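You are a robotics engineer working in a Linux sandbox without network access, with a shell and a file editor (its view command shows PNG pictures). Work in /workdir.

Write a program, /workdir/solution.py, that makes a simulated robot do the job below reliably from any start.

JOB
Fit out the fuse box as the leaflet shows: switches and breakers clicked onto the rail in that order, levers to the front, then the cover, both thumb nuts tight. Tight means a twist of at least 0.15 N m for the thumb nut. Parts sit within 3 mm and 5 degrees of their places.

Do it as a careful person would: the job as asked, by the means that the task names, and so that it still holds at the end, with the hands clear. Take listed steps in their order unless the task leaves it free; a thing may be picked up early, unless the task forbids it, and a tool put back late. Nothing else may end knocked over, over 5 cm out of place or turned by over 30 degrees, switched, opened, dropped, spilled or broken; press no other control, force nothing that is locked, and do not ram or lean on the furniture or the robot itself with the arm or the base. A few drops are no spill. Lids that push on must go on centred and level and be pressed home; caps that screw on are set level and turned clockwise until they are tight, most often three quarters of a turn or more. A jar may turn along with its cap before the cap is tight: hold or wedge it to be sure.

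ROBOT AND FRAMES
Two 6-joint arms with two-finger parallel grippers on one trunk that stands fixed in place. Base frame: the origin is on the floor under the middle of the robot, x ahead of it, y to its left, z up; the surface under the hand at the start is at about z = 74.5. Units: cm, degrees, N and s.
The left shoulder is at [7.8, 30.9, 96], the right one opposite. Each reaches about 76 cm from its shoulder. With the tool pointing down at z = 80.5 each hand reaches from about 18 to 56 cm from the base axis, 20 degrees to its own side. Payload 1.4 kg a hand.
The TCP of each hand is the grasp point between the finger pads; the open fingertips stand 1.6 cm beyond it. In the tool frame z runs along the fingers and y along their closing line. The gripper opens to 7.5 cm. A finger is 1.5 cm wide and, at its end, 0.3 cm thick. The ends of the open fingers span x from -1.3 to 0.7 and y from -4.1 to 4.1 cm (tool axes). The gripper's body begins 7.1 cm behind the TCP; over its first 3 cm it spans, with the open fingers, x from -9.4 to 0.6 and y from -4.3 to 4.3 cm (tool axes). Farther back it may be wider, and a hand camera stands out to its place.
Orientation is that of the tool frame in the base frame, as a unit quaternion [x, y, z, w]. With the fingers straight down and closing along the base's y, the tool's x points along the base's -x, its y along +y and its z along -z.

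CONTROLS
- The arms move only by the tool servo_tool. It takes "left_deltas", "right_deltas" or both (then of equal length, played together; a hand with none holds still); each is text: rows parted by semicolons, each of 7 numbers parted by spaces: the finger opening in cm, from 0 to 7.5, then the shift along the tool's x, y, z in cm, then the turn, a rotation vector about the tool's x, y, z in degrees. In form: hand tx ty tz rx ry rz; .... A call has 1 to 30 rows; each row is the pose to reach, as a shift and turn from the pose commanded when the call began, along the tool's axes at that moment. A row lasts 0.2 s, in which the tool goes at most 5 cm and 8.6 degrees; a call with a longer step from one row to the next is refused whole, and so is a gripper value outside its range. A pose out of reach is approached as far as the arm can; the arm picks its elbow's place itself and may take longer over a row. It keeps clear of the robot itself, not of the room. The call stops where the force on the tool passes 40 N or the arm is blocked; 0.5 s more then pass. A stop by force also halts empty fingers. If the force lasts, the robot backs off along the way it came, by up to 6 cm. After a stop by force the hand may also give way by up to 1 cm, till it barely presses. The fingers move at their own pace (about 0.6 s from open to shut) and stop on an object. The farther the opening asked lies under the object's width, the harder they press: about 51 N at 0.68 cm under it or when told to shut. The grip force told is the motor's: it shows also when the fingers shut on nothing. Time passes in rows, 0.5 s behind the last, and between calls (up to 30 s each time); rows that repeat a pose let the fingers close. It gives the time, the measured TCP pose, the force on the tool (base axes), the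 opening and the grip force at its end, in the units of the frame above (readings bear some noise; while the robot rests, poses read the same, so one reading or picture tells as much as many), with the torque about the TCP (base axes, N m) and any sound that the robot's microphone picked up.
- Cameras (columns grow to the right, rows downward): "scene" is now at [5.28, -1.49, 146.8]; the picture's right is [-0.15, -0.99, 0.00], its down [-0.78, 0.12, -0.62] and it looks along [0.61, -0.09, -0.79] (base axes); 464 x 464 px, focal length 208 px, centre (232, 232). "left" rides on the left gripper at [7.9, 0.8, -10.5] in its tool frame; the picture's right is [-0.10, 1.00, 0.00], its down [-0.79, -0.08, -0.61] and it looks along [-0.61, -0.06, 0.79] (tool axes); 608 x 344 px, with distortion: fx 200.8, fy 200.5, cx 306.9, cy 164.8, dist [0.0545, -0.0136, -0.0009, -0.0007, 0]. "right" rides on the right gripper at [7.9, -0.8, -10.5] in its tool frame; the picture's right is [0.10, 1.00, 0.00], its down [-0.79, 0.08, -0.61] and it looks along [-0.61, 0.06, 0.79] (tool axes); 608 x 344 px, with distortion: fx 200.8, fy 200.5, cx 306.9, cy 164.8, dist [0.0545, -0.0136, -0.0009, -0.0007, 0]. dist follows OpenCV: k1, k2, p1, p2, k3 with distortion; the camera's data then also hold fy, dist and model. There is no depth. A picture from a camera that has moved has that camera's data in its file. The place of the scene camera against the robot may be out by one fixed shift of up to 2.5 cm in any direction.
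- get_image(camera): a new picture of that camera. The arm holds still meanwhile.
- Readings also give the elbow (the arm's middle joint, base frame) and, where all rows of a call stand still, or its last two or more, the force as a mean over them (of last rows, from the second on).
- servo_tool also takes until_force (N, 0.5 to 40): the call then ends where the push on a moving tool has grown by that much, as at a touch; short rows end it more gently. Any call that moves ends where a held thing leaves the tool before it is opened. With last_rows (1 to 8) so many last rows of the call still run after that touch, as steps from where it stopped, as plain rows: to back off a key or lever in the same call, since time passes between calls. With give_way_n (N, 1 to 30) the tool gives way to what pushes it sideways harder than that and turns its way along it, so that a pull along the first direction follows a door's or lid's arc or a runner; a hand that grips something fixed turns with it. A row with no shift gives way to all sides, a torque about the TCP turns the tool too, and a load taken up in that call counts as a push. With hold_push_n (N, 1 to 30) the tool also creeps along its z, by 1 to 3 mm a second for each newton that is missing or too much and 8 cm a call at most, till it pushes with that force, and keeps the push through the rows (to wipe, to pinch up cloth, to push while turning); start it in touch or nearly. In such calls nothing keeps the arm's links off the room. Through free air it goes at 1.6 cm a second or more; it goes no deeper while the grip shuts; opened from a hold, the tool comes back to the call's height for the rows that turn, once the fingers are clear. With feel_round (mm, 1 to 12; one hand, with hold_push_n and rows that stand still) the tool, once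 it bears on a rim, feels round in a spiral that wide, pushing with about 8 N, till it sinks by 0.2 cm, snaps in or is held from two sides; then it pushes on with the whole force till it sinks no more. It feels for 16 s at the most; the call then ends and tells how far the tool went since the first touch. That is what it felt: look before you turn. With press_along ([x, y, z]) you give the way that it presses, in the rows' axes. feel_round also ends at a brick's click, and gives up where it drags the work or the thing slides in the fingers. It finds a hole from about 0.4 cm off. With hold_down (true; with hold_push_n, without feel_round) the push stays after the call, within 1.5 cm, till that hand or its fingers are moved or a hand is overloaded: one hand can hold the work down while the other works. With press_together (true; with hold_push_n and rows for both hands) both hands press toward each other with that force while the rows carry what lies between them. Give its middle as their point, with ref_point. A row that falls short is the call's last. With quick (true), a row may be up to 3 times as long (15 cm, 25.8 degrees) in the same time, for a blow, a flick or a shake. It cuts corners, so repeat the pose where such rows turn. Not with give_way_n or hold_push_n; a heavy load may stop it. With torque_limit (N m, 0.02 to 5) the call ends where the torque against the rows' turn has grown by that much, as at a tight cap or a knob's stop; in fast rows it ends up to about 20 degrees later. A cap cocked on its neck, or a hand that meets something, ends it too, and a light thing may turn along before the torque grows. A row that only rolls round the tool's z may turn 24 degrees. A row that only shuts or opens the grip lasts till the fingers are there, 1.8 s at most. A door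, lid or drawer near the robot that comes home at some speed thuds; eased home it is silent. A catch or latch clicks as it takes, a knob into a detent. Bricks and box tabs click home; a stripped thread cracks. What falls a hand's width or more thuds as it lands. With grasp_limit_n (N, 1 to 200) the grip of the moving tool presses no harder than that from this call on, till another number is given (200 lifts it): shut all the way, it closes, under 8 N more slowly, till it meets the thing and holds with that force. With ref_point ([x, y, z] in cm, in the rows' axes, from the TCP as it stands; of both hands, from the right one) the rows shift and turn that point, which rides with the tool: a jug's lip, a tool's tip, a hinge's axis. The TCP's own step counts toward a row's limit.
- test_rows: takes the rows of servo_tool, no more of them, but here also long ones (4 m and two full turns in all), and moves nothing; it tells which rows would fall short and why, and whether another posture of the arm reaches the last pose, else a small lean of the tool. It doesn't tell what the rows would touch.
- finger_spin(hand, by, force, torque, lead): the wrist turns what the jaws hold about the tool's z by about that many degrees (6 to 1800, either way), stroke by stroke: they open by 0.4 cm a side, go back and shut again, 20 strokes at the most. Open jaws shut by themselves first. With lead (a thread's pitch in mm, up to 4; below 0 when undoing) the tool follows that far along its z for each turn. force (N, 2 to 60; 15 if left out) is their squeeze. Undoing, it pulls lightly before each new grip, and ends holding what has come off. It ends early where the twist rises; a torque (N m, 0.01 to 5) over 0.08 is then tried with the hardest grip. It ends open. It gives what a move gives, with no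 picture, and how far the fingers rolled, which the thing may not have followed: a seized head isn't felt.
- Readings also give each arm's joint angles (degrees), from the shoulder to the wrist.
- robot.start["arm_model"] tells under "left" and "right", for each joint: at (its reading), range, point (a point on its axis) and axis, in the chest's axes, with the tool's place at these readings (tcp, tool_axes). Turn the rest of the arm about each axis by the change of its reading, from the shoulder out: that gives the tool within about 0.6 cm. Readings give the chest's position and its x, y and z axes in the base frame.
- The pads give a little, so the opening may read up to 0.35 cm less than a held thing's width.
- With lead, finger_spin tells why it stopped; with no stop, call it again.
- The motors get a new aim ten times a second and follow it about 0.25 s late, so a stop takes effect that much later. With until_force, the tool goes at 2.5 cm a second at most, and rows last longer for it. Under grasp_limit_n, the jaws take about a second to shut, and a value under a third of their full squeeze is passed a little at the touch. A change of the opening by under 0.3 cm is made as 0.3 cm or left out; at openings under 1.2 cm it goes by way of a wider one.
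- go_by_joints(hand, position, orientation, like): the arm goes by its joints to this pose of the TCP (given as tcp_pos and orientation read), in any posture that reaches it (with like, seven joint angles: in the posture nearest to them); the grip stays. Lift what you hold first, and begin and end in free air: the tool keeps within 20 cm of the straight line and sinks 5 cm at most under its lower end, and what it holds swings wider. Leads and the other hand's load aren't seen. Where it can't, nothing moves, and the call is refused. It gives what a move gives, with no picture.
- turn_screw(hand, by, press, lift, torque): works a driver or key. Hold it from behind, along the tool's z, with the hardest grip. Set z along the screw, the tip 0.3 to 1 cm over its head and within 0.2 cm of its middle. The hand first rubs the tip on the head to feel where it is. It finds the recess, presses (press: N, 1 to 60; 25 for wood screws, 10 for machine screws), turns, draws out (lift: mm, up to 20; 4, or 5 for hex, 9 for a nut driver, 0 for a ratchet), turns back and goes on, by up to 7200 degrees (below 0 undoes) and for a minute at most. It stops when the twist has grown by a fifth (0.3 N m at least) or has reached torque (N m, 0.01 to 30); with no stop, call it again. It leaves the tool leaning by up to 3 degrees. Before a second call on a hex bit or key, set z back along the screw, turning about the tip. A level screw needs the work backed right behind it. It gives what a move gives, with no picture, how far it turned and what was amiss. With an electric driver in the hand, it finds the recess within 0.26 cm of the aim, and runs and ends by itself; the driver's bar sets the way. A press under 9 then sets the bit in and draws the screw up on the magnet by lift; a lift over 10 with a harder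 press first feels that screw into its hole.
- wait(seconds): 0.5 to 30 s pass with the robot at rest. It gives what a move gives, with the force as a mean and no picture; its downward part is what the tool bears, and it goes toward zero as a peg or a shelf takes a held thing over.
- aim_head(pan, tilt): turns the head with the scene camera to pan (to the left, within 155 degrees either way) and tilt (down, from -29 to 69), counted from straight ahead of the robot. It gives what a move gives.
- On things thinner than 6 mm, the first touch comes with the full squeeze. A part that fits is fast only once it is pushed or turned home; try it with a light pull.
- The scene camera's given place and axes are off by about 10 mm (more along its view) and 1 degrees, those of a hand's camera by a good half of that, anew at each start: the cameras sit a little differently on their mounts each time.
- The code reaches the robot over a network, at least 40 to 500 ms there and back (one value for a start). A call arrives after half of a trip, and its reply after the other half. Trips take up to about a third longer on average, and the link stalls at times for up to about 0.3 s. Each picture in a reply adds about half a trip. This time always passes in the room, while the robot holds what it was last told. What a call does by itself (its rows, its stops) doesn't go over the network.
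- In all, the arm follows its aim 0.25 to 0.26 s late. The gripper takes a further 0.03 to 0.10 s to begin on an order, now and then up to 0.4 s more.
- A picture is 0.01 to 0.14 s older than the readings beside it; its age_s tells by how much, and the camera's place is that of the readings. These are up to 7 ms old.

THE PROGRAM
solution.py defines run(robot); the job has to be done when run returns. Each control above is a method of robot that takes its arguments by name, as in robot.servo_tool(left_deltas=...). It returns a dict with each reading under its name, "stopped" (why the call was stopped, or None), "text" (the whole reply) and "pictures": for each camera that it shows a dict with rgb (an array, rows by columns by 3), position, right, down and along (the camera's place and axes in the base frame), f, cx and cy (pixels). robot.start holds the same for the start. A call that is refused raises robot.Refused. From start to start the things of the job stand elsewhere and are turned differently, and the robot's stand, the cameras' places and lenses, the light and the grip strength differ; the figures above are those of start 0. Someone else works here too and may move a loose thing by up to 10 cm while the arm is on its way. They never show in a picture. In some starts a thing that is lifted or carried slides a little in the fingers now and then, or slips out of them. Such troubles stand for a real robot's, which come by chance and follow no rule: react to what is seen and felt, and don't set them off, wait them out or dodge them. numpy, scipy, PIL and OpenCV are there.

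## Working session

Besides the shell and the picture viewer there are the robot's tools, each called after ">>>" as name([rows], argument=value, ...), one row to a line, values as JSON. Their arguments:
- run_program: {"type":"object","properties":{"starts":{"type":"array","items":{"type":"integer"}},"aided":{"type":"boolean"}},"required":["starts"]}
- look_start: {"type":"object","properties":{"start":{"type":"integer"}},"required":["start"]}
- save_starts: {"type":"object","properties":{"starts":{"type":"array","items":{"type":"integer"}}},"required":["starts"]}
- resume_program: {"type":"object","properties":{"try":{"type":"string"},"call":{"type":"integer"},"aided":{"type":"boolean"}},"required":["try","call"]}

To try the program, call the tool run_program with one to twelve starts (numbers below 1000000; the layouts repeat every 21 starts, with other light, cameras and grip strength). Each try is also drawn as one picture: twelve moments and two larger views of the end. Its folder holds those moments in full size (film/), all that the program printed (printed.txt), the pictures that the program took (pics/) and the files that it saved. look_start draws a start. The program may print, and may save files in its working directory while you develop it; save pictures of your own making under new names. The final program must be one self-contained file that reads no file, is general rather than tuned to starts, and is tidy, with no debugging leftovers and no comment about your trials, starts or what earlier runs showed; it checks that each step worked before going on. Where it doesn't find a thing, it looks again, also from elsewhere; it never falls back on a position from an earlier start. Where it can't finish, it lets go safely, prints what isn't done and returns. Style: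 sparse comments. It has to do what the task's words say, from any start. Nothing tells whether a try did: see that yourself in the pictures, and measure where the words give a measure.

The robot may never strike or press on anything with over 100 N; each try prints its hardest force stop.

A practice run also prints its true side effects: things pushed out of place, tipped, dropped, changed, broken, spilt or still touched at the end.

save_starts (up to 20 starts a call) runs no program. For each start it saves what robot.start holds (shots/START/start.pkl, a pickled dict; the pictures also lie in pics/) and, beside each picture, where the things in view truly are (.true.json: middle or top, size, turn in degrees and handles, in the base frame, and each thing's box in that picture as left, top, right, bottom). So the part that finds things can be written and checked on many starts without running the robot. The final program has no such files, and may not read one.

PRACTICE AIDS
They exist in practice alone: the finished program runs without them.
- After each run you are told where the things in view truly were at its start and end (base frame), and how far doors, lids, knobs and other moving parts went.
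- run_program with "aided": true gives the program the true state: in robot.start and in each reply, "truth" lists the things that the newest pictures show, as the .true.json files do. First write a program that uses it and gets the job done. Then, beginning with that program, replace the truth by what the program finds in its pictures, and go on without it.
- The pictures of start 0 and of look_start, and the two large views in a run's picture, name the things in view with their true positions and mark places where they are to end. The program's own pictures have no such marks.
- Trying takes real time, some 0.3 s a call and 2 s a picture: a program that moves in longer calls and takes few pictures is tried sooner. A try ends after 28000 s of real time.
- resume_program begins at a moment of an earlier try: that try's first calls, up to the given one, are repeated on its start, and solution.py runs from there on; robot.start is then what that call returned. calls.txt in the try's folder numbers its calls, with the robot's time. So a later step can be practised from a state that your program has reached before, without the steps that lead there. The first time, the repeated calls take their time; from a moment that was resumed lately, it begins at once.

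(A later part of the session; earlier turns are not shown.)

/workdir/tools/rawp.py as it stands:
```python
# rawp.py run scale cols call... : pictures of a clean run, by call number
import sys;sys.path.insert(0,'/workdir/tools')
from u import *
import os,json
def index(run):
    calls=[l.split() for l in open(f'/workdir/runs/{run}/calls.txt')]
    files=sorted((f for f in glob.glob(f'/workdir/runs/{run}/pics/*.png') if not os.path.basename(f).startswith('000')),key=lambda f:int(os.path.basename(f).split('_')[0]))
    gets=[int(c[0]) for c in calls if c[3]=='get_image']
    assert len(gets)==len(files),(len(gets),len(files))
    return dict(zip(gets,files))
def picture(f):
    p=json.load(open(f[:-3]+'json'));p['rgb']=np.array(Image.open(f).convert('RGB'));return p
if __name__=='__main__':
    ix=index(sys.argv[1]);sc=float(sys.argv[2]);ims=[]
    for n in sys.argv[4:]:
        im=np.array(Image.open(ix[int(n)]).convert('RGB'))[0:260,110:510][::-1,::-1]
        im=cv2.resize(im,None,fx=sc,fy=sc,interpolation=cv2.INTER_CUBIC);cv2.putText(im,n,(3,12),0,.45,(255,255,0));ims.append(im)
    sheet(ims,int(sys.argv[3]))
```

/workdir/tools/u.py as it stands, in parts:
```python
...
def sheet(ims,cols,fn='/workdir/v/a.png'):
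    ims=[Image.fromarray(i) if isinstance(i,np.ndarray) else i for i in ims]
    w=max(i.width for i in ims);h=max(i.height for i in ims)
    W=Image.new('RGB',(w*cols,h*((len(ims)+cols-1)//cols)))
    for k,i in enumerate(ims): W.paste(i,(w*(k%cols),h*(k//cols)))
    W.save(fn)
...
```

View /workdir/runs/034_start85/film.png

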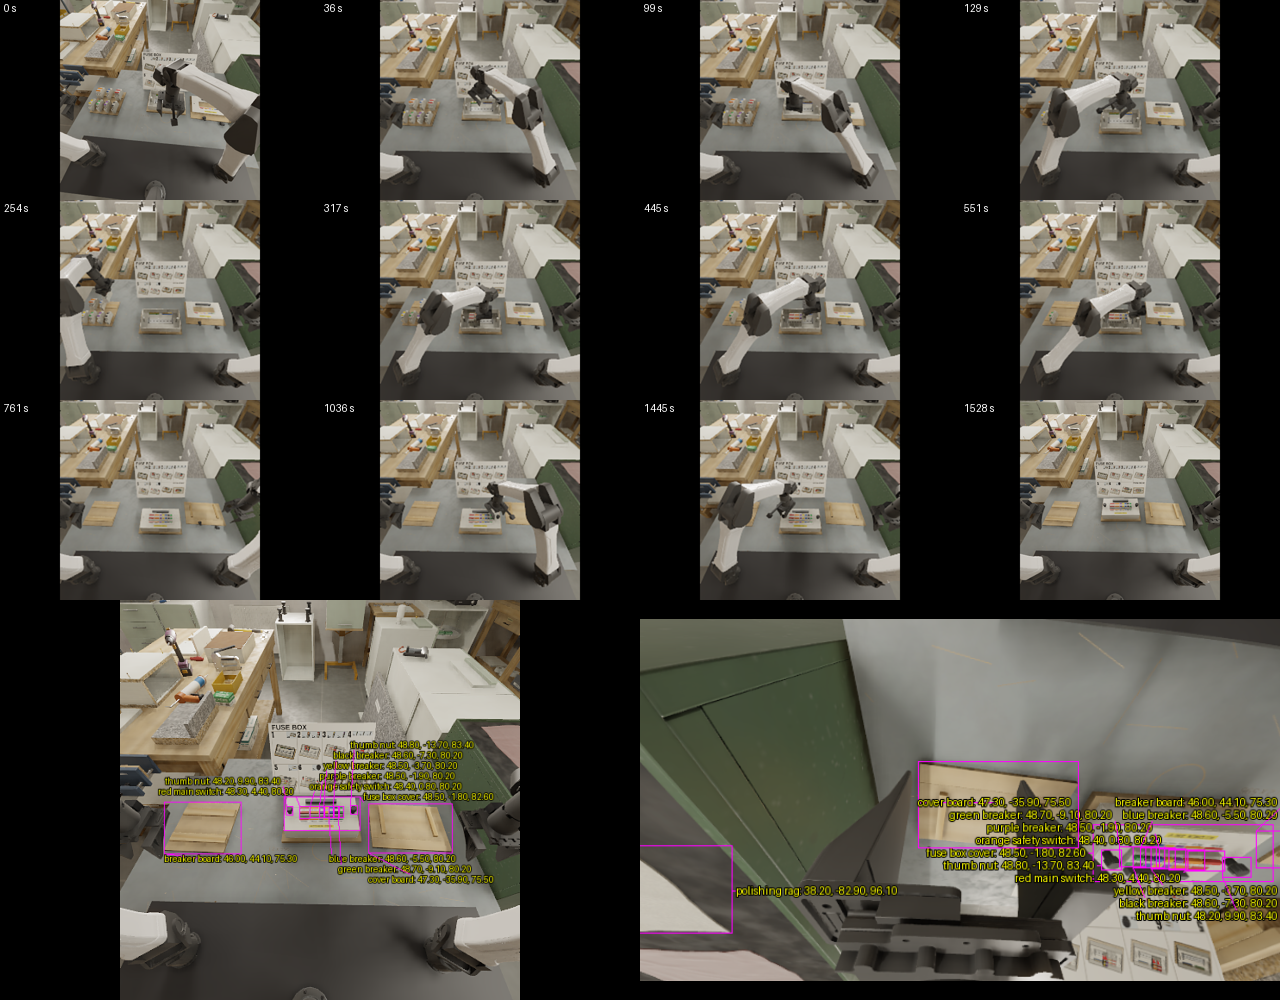

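>>> run_program(starts=[81,61,62,68,69,70])

```text
start 81: the program ran to its end; ended at 1572 s after 596 calls; force stops 0; side effects: none; picture: runs/035_start81/film.png
truly, at the start (base frame, cm): fuse box cover middle [53.5, -50.5, 77.5], turned -90.0 degrees; red main switch middle [60.0, 22.3, 79.3], turned -87.0 degrees; orange safety switch middle [59.3, 37.3, 79.3], turned -87.0 degrees; purple breaker middle [48.2, 26.3, 79.3], turned -87.0 degrees; yellow breaker middle [47.7, 37.7, 79.3], turned -87.0 degrees; blue breaker middle [59.7, 29.8, 79.3], turned -87.0 degrees; black breaker middle [48.5, 20.8, 79.3], turned -87.0 degrees; green breaker middle [48.0, 32.0, 79.3], turned -87.0 degrees; thumb nut middle [43.0, -45.5, 76.8], turned -90.0 degrees; thumb nut middle [38.0, -56.9, 75.7], turned 52.0 degrees; cover board middle [51.5, -50.5, 75.5], turned -90.0 degrees; breaker board middle [53.9, 29.5, 75.3], turned -87.0 degrees
truly, at the end (base frame, cm): fuse box cover middle [53.8, -16.2, 82.6], turned -91.0 degrees; red main switch middle [53.8, -10.0, 80.2], turned -91.0 degrees; orange safety switch middle [53.8, -13.6, 80.2], turned -91.0 degrees; purple breaker middle [53.7, -16.3, 80.2], turned -91.0 degrees; yellow breaker middle [53.7, -18.1, 80.2], turned -91.0 degrees; blue breaker middle [53.7, -19.9, 80.2], turned -91.0 degrees; black breaker middle [53.7, -21.7, 80.2], turned -91.0 degrees; green breaker middle [53.6, -23.5, 80.2], turned -91.0 degrees; thumb nut middle [53.9, -4.5, 83.4], turned -138.0 degrees; thumb nut middle [53.5, -28.1, 83.4], turned 110.0 degrees; cover board middle [51.5, -50.5, 75.5], turned -90.0 degrees; breaker board middle [53.8, 29.5, 75.3], turned -87.0 degrees; fuse box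 middle [53.7, -16.3, 78.8], turned -91.0 degrees
truly, parts that move: vice handle turns from 0 (shut) to 4900 (open) degrees: 0 at the start, 0 to 0 on the way, 0 at the end; vice jaw slides from -2 (shut) to 55 (open) mm: -2 at the start, -2 to -2 on the way, -2 at the end
The fuse box is fitted out.

start 61: the program ran to its end; ended at 1390 s after 536 calls; force stops 0; side effects: none; picture: runs/035_start61/film.png
truly, at the start (base frame, cm): fuse box cover middle [53.5, -40.5, 77.5], turned -90.0 degrees; red main switch middle [58.6, 32.0, 79.3], turned -85.0 degrees; orange safety switch middle [57.4, 46.9, 79.3], turned -85.0 degrees; purple breaker middle [46.7, 35.5, 79.3], turned -85.0 degrees; yellow breaker middle [45.7, 47.0, 79.3], turned -85.0 degrees; blue breaker middle [58.0, 39.5, 79.3], turned -85.0 degrees; black breaker middle [47.2, 30.0, 79.3], turned -85.0 degrees; green breaker middle [46.2, 41.3, 79.3], turned -85.0 degrees; thumb nut middle [43.0, -35.5, 76.8], turned -90.0 degrees; thumb nut middle [43.0, -45.5, 76.8], turned -90.0 degrees; fuse box middle [54.0, -7.5, 78.8], turned -90.0 degrees; breaker board middle [52.2, 39.0, 75.3], turned -85.0 degrees
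truly, at the end (base frame, cm): fuse box cover middle [53.3, -6.1, 82.6], turned -91.0 degrees; red main switch middle [53.3, 0.1, 80.2], turned -91.0 degrees; orange safety switch middle [53.3, -3.5, 80.2], turned -91.0 degrees; purple breaker middle [53.2, -6.2, 80.2], turned -91.0 degrees; yellow breaker middle [53.2, -8.0, 80.2], turned -91.0 degrees; blue breaker middle [53.1, -9.8, 80.2], turned -91.0 degrees; black breaker middle [53.1, -11.6, 80.2], turned -91.0 degrees; green breaker middle [53.1, -13.4, 80.2], turned -91.0 degrees; thumb nut middle [53.0, -18.0, 83.4], turned -59.0 degrees; thumb nut middle [53.4, 5.6, 83.4], turned -139.0 degrees; cover board middle [51.5, -40.5, 75.5], turned -90.0 degrees; breaker board middle [52.2, 39.0, 75.3], turned -85.0 degrees
truly, parts that move: vice handle turns from 0 (shut) to 4900 (open) degrees: 0 at the start, 0 to 0 on the way, 0 at the end; vice jaw slides from -2 (shut) to 55 (open) mm: -2 at the start, -2 to -2 on the way, -2 at the end
The fuse box is fitted out.

start 62: the program ran to its end; ended at 1337 s after 531 calls; force stops 0; side effects: none; picture: runs/035_start62/film.png
truly, at the start (base frame, cm): fuse box cover middle [53.5, -45.5, 77.5], turned -90.0 degrees; red main switch middle [59.7, 25.7, 79.3], turned -89.0 degrees; orange safety switch middle [59.5, 40.7, 79.3], turned -89.0 degrees; purple breaker middle [48.0, 30.0, 79.3], turned -89.0 degrees; yellow breaker middle [47.9, 41.5, 79.3], turned -89.0 degrees; blue breaker middle [59.6, 33.2, 79.3], turned -89.0 degrees; black breaker middle [48.1, 24.5, 79.3], turned -89.0 degrees; green breaker middle [48.0, 35.8, 79.3], turned -89.0 degrees; thumb nut middle [43.0, -40.5, 76.8], turned -90.0 degrees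; thumb nut middle [43.0, -50.5, 76.8], turned -90.0 degrees; cover board middle [51.5, -45.5, 75.5], turned -90.0 degrees; breaker board middle [53.8, 33.1, 75.3], turned -89.0 degrees
truly, at the end (base frame, cm): fuse box cover middle [53.7, -10.3, 82.6], turned -91.0 degrees; red main switch middle [53.7, -4.1, 80.2], turned -91.0 degrees; orange safety switch middle [53.7, -7.7, 80.2], turned -91.0 degrees; purple breaker middle [53.6, -10.4, 80.2], turned -91.0 degrees; yellow breaker middle [53.6, -12.2, 80.2], turned -91.0 degrees; blue breaker middle [53.6, -14.0, 80.2], turned -91.0 degrees; black breaker middle [53.6, -15.8, 80.2], turned -91.0 degrees; green breaker middle [53.5, -17.6, 80.2], turned -91.0 degrees; thumb nut middle [53.8, 1.4, 83.4], turned 56.0 degrees; thumb nut middle [53.5, -22.2, 83.4], turned -44.0 degrees; cover board middle [51.5, -45.5, 75.5], turned -90.0 degrees; breaker board middle [53.8, 33.1, 75.3], turned -89.0 degrees
truly, parts that move: vice handle turns from 0 (shut) to 4900 (open) degrees: 0 at the start, 0 to 0 on the way, 0 at the end; vice jaw slides from -2 (shut) to 55 (open) mm: -2 at the start, -2 to -2 on the way, -2 at the end
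The fuse box is fitted out.

start 68: the program ran to its end; ended at 1323 s after 539 calls; force stops 0; side effects: none; picture: runs/035_start68/film.png
truly, at the start (base frame, cm): fuse box cover middle [53.5, -40.5, 77.5], turned -90.0 degrees; red main switch middle [58.5, 31.8, 79.3], turned -91.0 degrees; orange safety switch middle [58.7, 46.8, 79.3], turned -91.0 degrees; purple breaker middle [47.0, 36.5, 79.3], turned -91.0 degrees; yellow breaker middle [47.1, 48.0, 79.3], turned -91.0 degrees; blue breaker middle [58.6, 39.3, 79.3], turned -91.0 degrees; black breaker middle [46.9, 31.0, 79.3], turned -91.0 degrees; green breaker middle [47.0, 42.3, 79.3], turned -91.0 degrees; thumb nut middle [43.0, -35.5, 76.8], turned -90.0 degrees; thumb nut middle [43.0, -45.5, 76.8], turned -90.0 degrees; cover board middle [51.5, -40.5, 75.5], turned -90.0 degrees; breaker board middle [52.8, 39.4, 75.3], turned -91.0 degrees
truly, at the end (base frame, cm): fuse box cover middle [53.1, -6.1, 82.6], turned -89.0 degrees; red main switch middle [53.0, 0.1, 80.2], turned -89.0 degrees; orange safety switch middle [53.0, -3.5, 80.2], turned -89.0 degrees; purple breaker middle [53.1, -6.2, 80.2], turned -89.0 degrees; yellow breaker middle [53.1, -8.0, 80.2], turned -89.0 degrees; blue breaker middle [53.1, -9.8, 80.2], turned -89.0 degrees; black breaker middle [53.2, -11.6, 80.2], turned -89.0 degrees; green breaker middle [53.2, -13.4, 80.2], turned -89.0 degrees; thumb nut middle [52.9, 5.6, 83.4], turned -159.0 degrees; thumb nut middle [53.3, -18.0, 83.4], turned -39.0 degrees; cover board middle [51.5, -40.5, 75.5], turned -90.0 degrees; breaker board middle [52.7, 39.4, 75.3], turned -91.0 degrees
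truly, parts that move: vice handle turns from 0 (shut) to 4900 (open) degrees: 0 at the start, 0 to 0 on the way, 0 at the end; vice jaw slides from -2 (shut) to 55 (open) mm: -2 at the start, -2 to -2 on the way, -2 at the end
The fuse box is fitted out.

start 69: the program ran to its end; ended at 1378 s after 537 calls; force stops 0; side effects: none; picture: runs/035_start69/film.png
truly, at the start (base frame, cm): fuse box cover middle [53.5, -45.5, 77.5], turned -90.0 degrees; red main switch middle [59.6, 26.8, 79.3], turned -90.0 degrees; orange safety switch middle [59.5, 41.8, 79.3], turned -90.0 degrees; purple breaker middle [47.9, 31.3, 79.3], turned -90.0 degrees; yellow breaker middle [47.9, 42.8, 79.3], turned -90.0 degrees; blue breaker middle [59.5, 34.3, 79.3], turned -90.0 degrees; black breaker middle [48.0, 25.8, 79.3], turned -90.0 degrees; green breaker middle [47.9, 37.1, 79.3], turned -90.0 degrees; thumb nut middle [43.0, -40.5, 76.8], turned -90.0 degrees; thumb nut middle [43.0, -50.5, 76.8], turned -90.0 degrees; fuse box middle [54.0, -12.5, 78.8], turned -90.0 degrees; breaker board middle [53.7, 34.3, 75.3], turned -90.0 degrees
truly, at the end (base frame, cm): fuse box cover middle [53.9, -10.9, 82.6], turned -93.0 degrees; red main switch middle [54.2, -4.6, 80.2], turned -93.0 degrees; orange safety switch middle [54.1, -8.2, 80.2], turned -93.0 degrees; purple breaker middle [53.9, -10.9, 80.2], turned -93.0 degrees; yellow breaker middle [53.9, -12.7, 80.2], turned -93.0 degrees; blue breaker middle [53.8, -14.5, 80.2], turned -92.0 degrees; black breaker middle [53.7, -16.3, 80.2], turned -93.0 degrees; green breaker middle [53.6, -18.1, 80.2], turned -93.0 degrees; thumb nut middle [54.5, 0.9, 83.4], turned 52.0 degrees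; thumb nut middle [53.4, -22.7, 83.4], turned -47.0 degrees; cover board middle [51.5, -45.5, 75.5], turned -90.0 degrees; breaker board middle [53.7, 34.3, 75.3], turned -90.0 degrees
truly, parts that move: vice handle turns from 0 (shut) to 4900 (open) degrees: 0 at the start, 0 to 0 on the way, 0 at the end; vice jaw slides from -2 (shut) to 55 (open) mm: -2 at the start, -2 to -2 on the way, -2 at the end
The fuse box is fitted out.

start 70: the program ran to its end; ended at 1261 s after 512 calls; force stops 0; side effects: none; picture: runs/035_start70/film.png
truly, at the start (base frame, cm): fuse box cover middle [53.5, -40.5, 77.5], turned -90.0 degrees; red main switch middle [59.7, 31.3, 79.3], turned -91.0 degrees; orange safety switch middle [60.0, 46.3, 79.3], turned -91.0 degrees; purple breaker middle [48.2, 36.1, 79.3], turned -91.0 degrees; yellow breaker middle [48.5, 47.6, 79.3], turned -91.0 degrees; blue breaker middle [59.9, 38.8, 79.3], turned -91.0 degrees; black breaker middle [48.1, 30.6, 79.3], turned -91.0 degrees; green breaker middle [48.3, 41.9, 79.3], turned -91.0 degrees; thumb nut middle [43.0, -35.5, 76.8], turned -90.0 degrees; thumb nut middle [43.0, -45.5, 76.8], turned -90.0 degrees; fuse box middle [54.0, -7.5, 78.8], turned -90.0 degrees; breaker board middle [54.1, 38.9, 75.3], turned -91.0 degrees; cover board middle [51.5, -40.5, 75.5], turned -90.0 degrees
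truly, at the end (base frame, cm): fuse box cover middle [53.5, -5.7, 82.6], turned -89.0 degrees; red main switch middle [53.3, 0.4, 80.2], turned -89.0 degrees; orange safety switch middle [53.4, -3.2, 80.2], turned -89.0 degrees; purple breaker middle [53.4, -5.9, 80.2], turned -89.0 degrees; yellow breaker middle [53.5, -7.7, 80.2], turned -89.0 degrees; blue breaker middle [53.5, -9.5, 80.2], turned -89.0 degrees; black breaker middle [53.6, -11.3, 80.2], turned -89.0 degrees; green breaker middle [53.6, -13.1, 80.2], turned -89.0 degrees; thumb nut middle [53.2, 5.9, 83.4], turned -136.0 degrees; thumb nut middle [53.7, -17.7, 83.4], turned -32.0 degrees; cover board middle [51.5, -40.5, 75.5], turned -90.0 degrees; breaker board middle [54.0, 38.9, 75.3], turned -91.0 degrees
truly, parts that move: vice handle turns from 0 (shut) to 4900 (open) degrees: 0 at the start, 0 to 0 on the way, 0 at the end; vice jaw slides from -2 (shut) to 55 (open) mm: -2 at the start, -2 to -2 on the way, -2 at the end
orange part, try 1: the orange part left the fingers
The fuse box is fitted out.
```

```bash
cd /workdir; cmp solution.py runs/035_start70/solution.py && cmp solution.py runs/034_start85/solution.py && echo "same as tested"; grep -nE "open\(|pickle|truth|imwrite|\.save\(|print\(" solution.py; grep -nE "^(import|from) " solution.py; grep -niE "#.*(start |trial|run |earlier)" solution.py
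python3 - <<'E'
import sys;sys.path.insert(0,'tools')
from rawp import index
import numpy as np,json
for r in ('034_start66','034_start67','034_start74','035_start70'):
    ix=index(r);calls={int(l.split()[0]):float(l.split()[1]) for l in open(f'runs/{r}/calls.txt')}
    print(r,[(n,round(calls[n+1]-calls[n])) for n in ix if n+1 in calls and calls[n+1]-calls[n]>6 and n>55])
E
```

```text
same as tested
1860:                print(f"{thing.name}, try {attempt + 1}: {trouble}")
1883:        print("Not done: " + "; ".join(undone) if undone else "The fuse box is fitted out.")
2:import contextlib
3:import functools
4:import itertools
5:import re
7:import cv2
8:import numpy as np
9:from scipy.linalg import block_diag
10:from scipy.ndimage import percentile_filter
11:from scipy.spatial.transform import Rotation
034_start66 [(78, 7), (381, 12), (383, 15), (409, 7), (458, 7)]
034_start67 [(326, 10), (328, 12), (353, 7), (397, 7), (414, 7), (416, 13), (428, 6)]
034_start74 [(192, 14), (194, 6), (332, 10), (334, 14), (367, 7), (374, 6), (406, 6)]
035_start70 [(109, 7), (111, 9), (350, 11), (352, 13), (377, 7), (433, 7)]
```

```bash
cd /workdir; python3 - <<'E'
import sys;sys.path.insert(0,'tools')
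from rawp import *
ims=[]
for r,n in (('034_start66',78),('034_start67',414),('034_start74',192),('035_start70',109)):
    ix=index(r);ks=sorted(ix);i=ks.index(n)
    for k in ks[i-1:i+2]:
        im=np.ascontiguousarray(np.array(Image.open(ix[k]).convert('RGB'))[0:260,80:540][::-1,::-1]);cv2.putText(im,f'{r[4:]} {k}',(3,12),0,.45,(255,255,0));ims.append(im)
sheet(ims,3)
E
```

```text
(no output)
```

View /workdir/v/a.png

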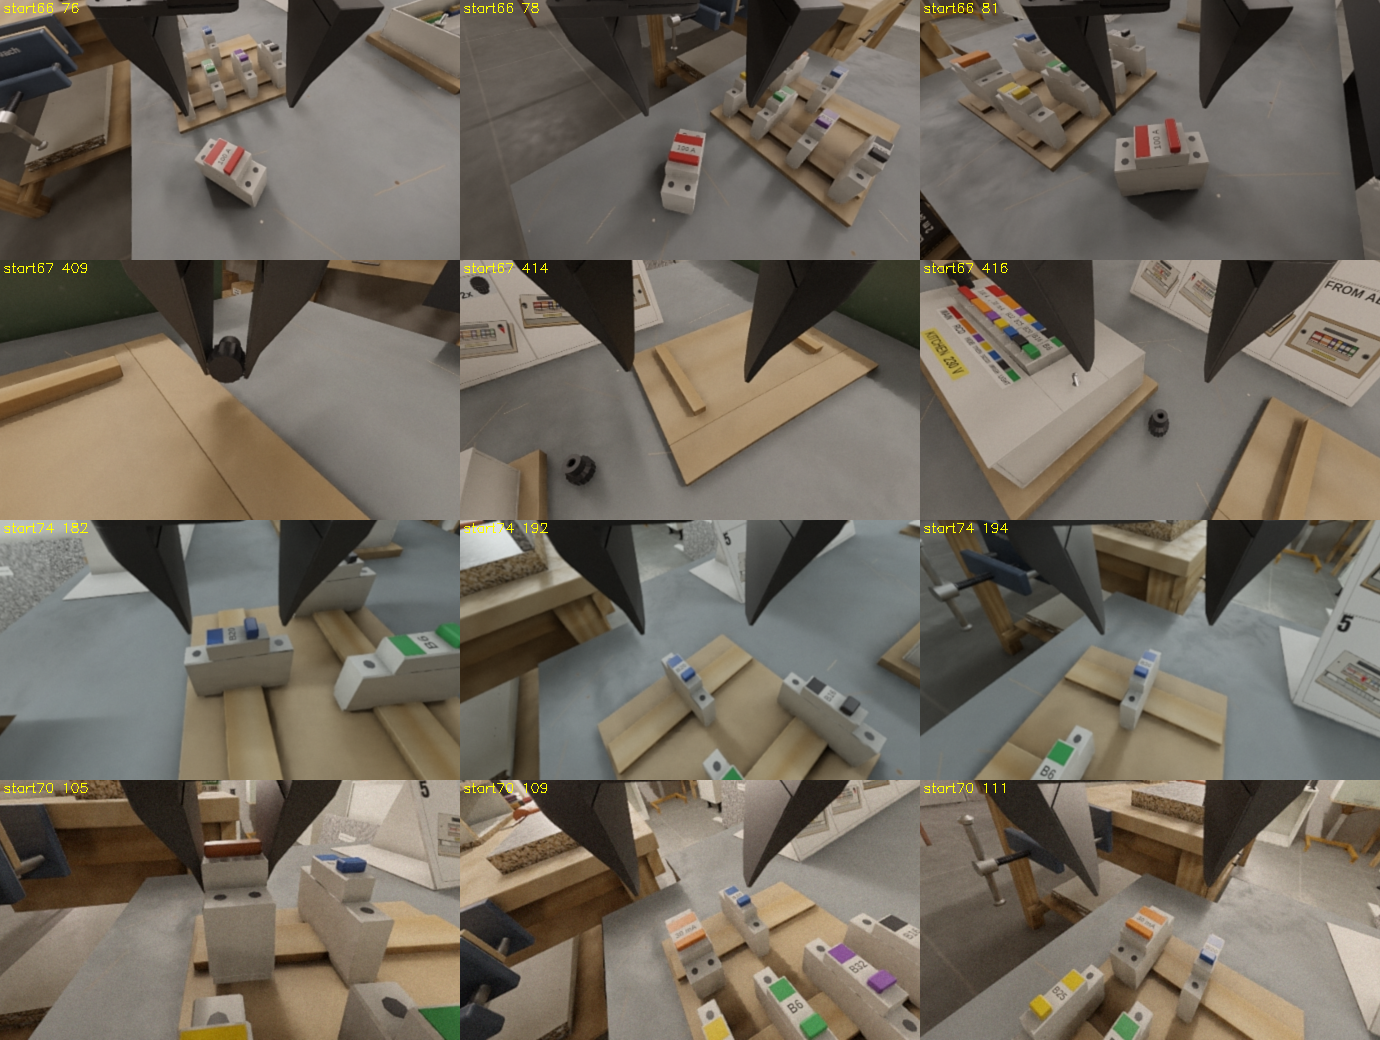

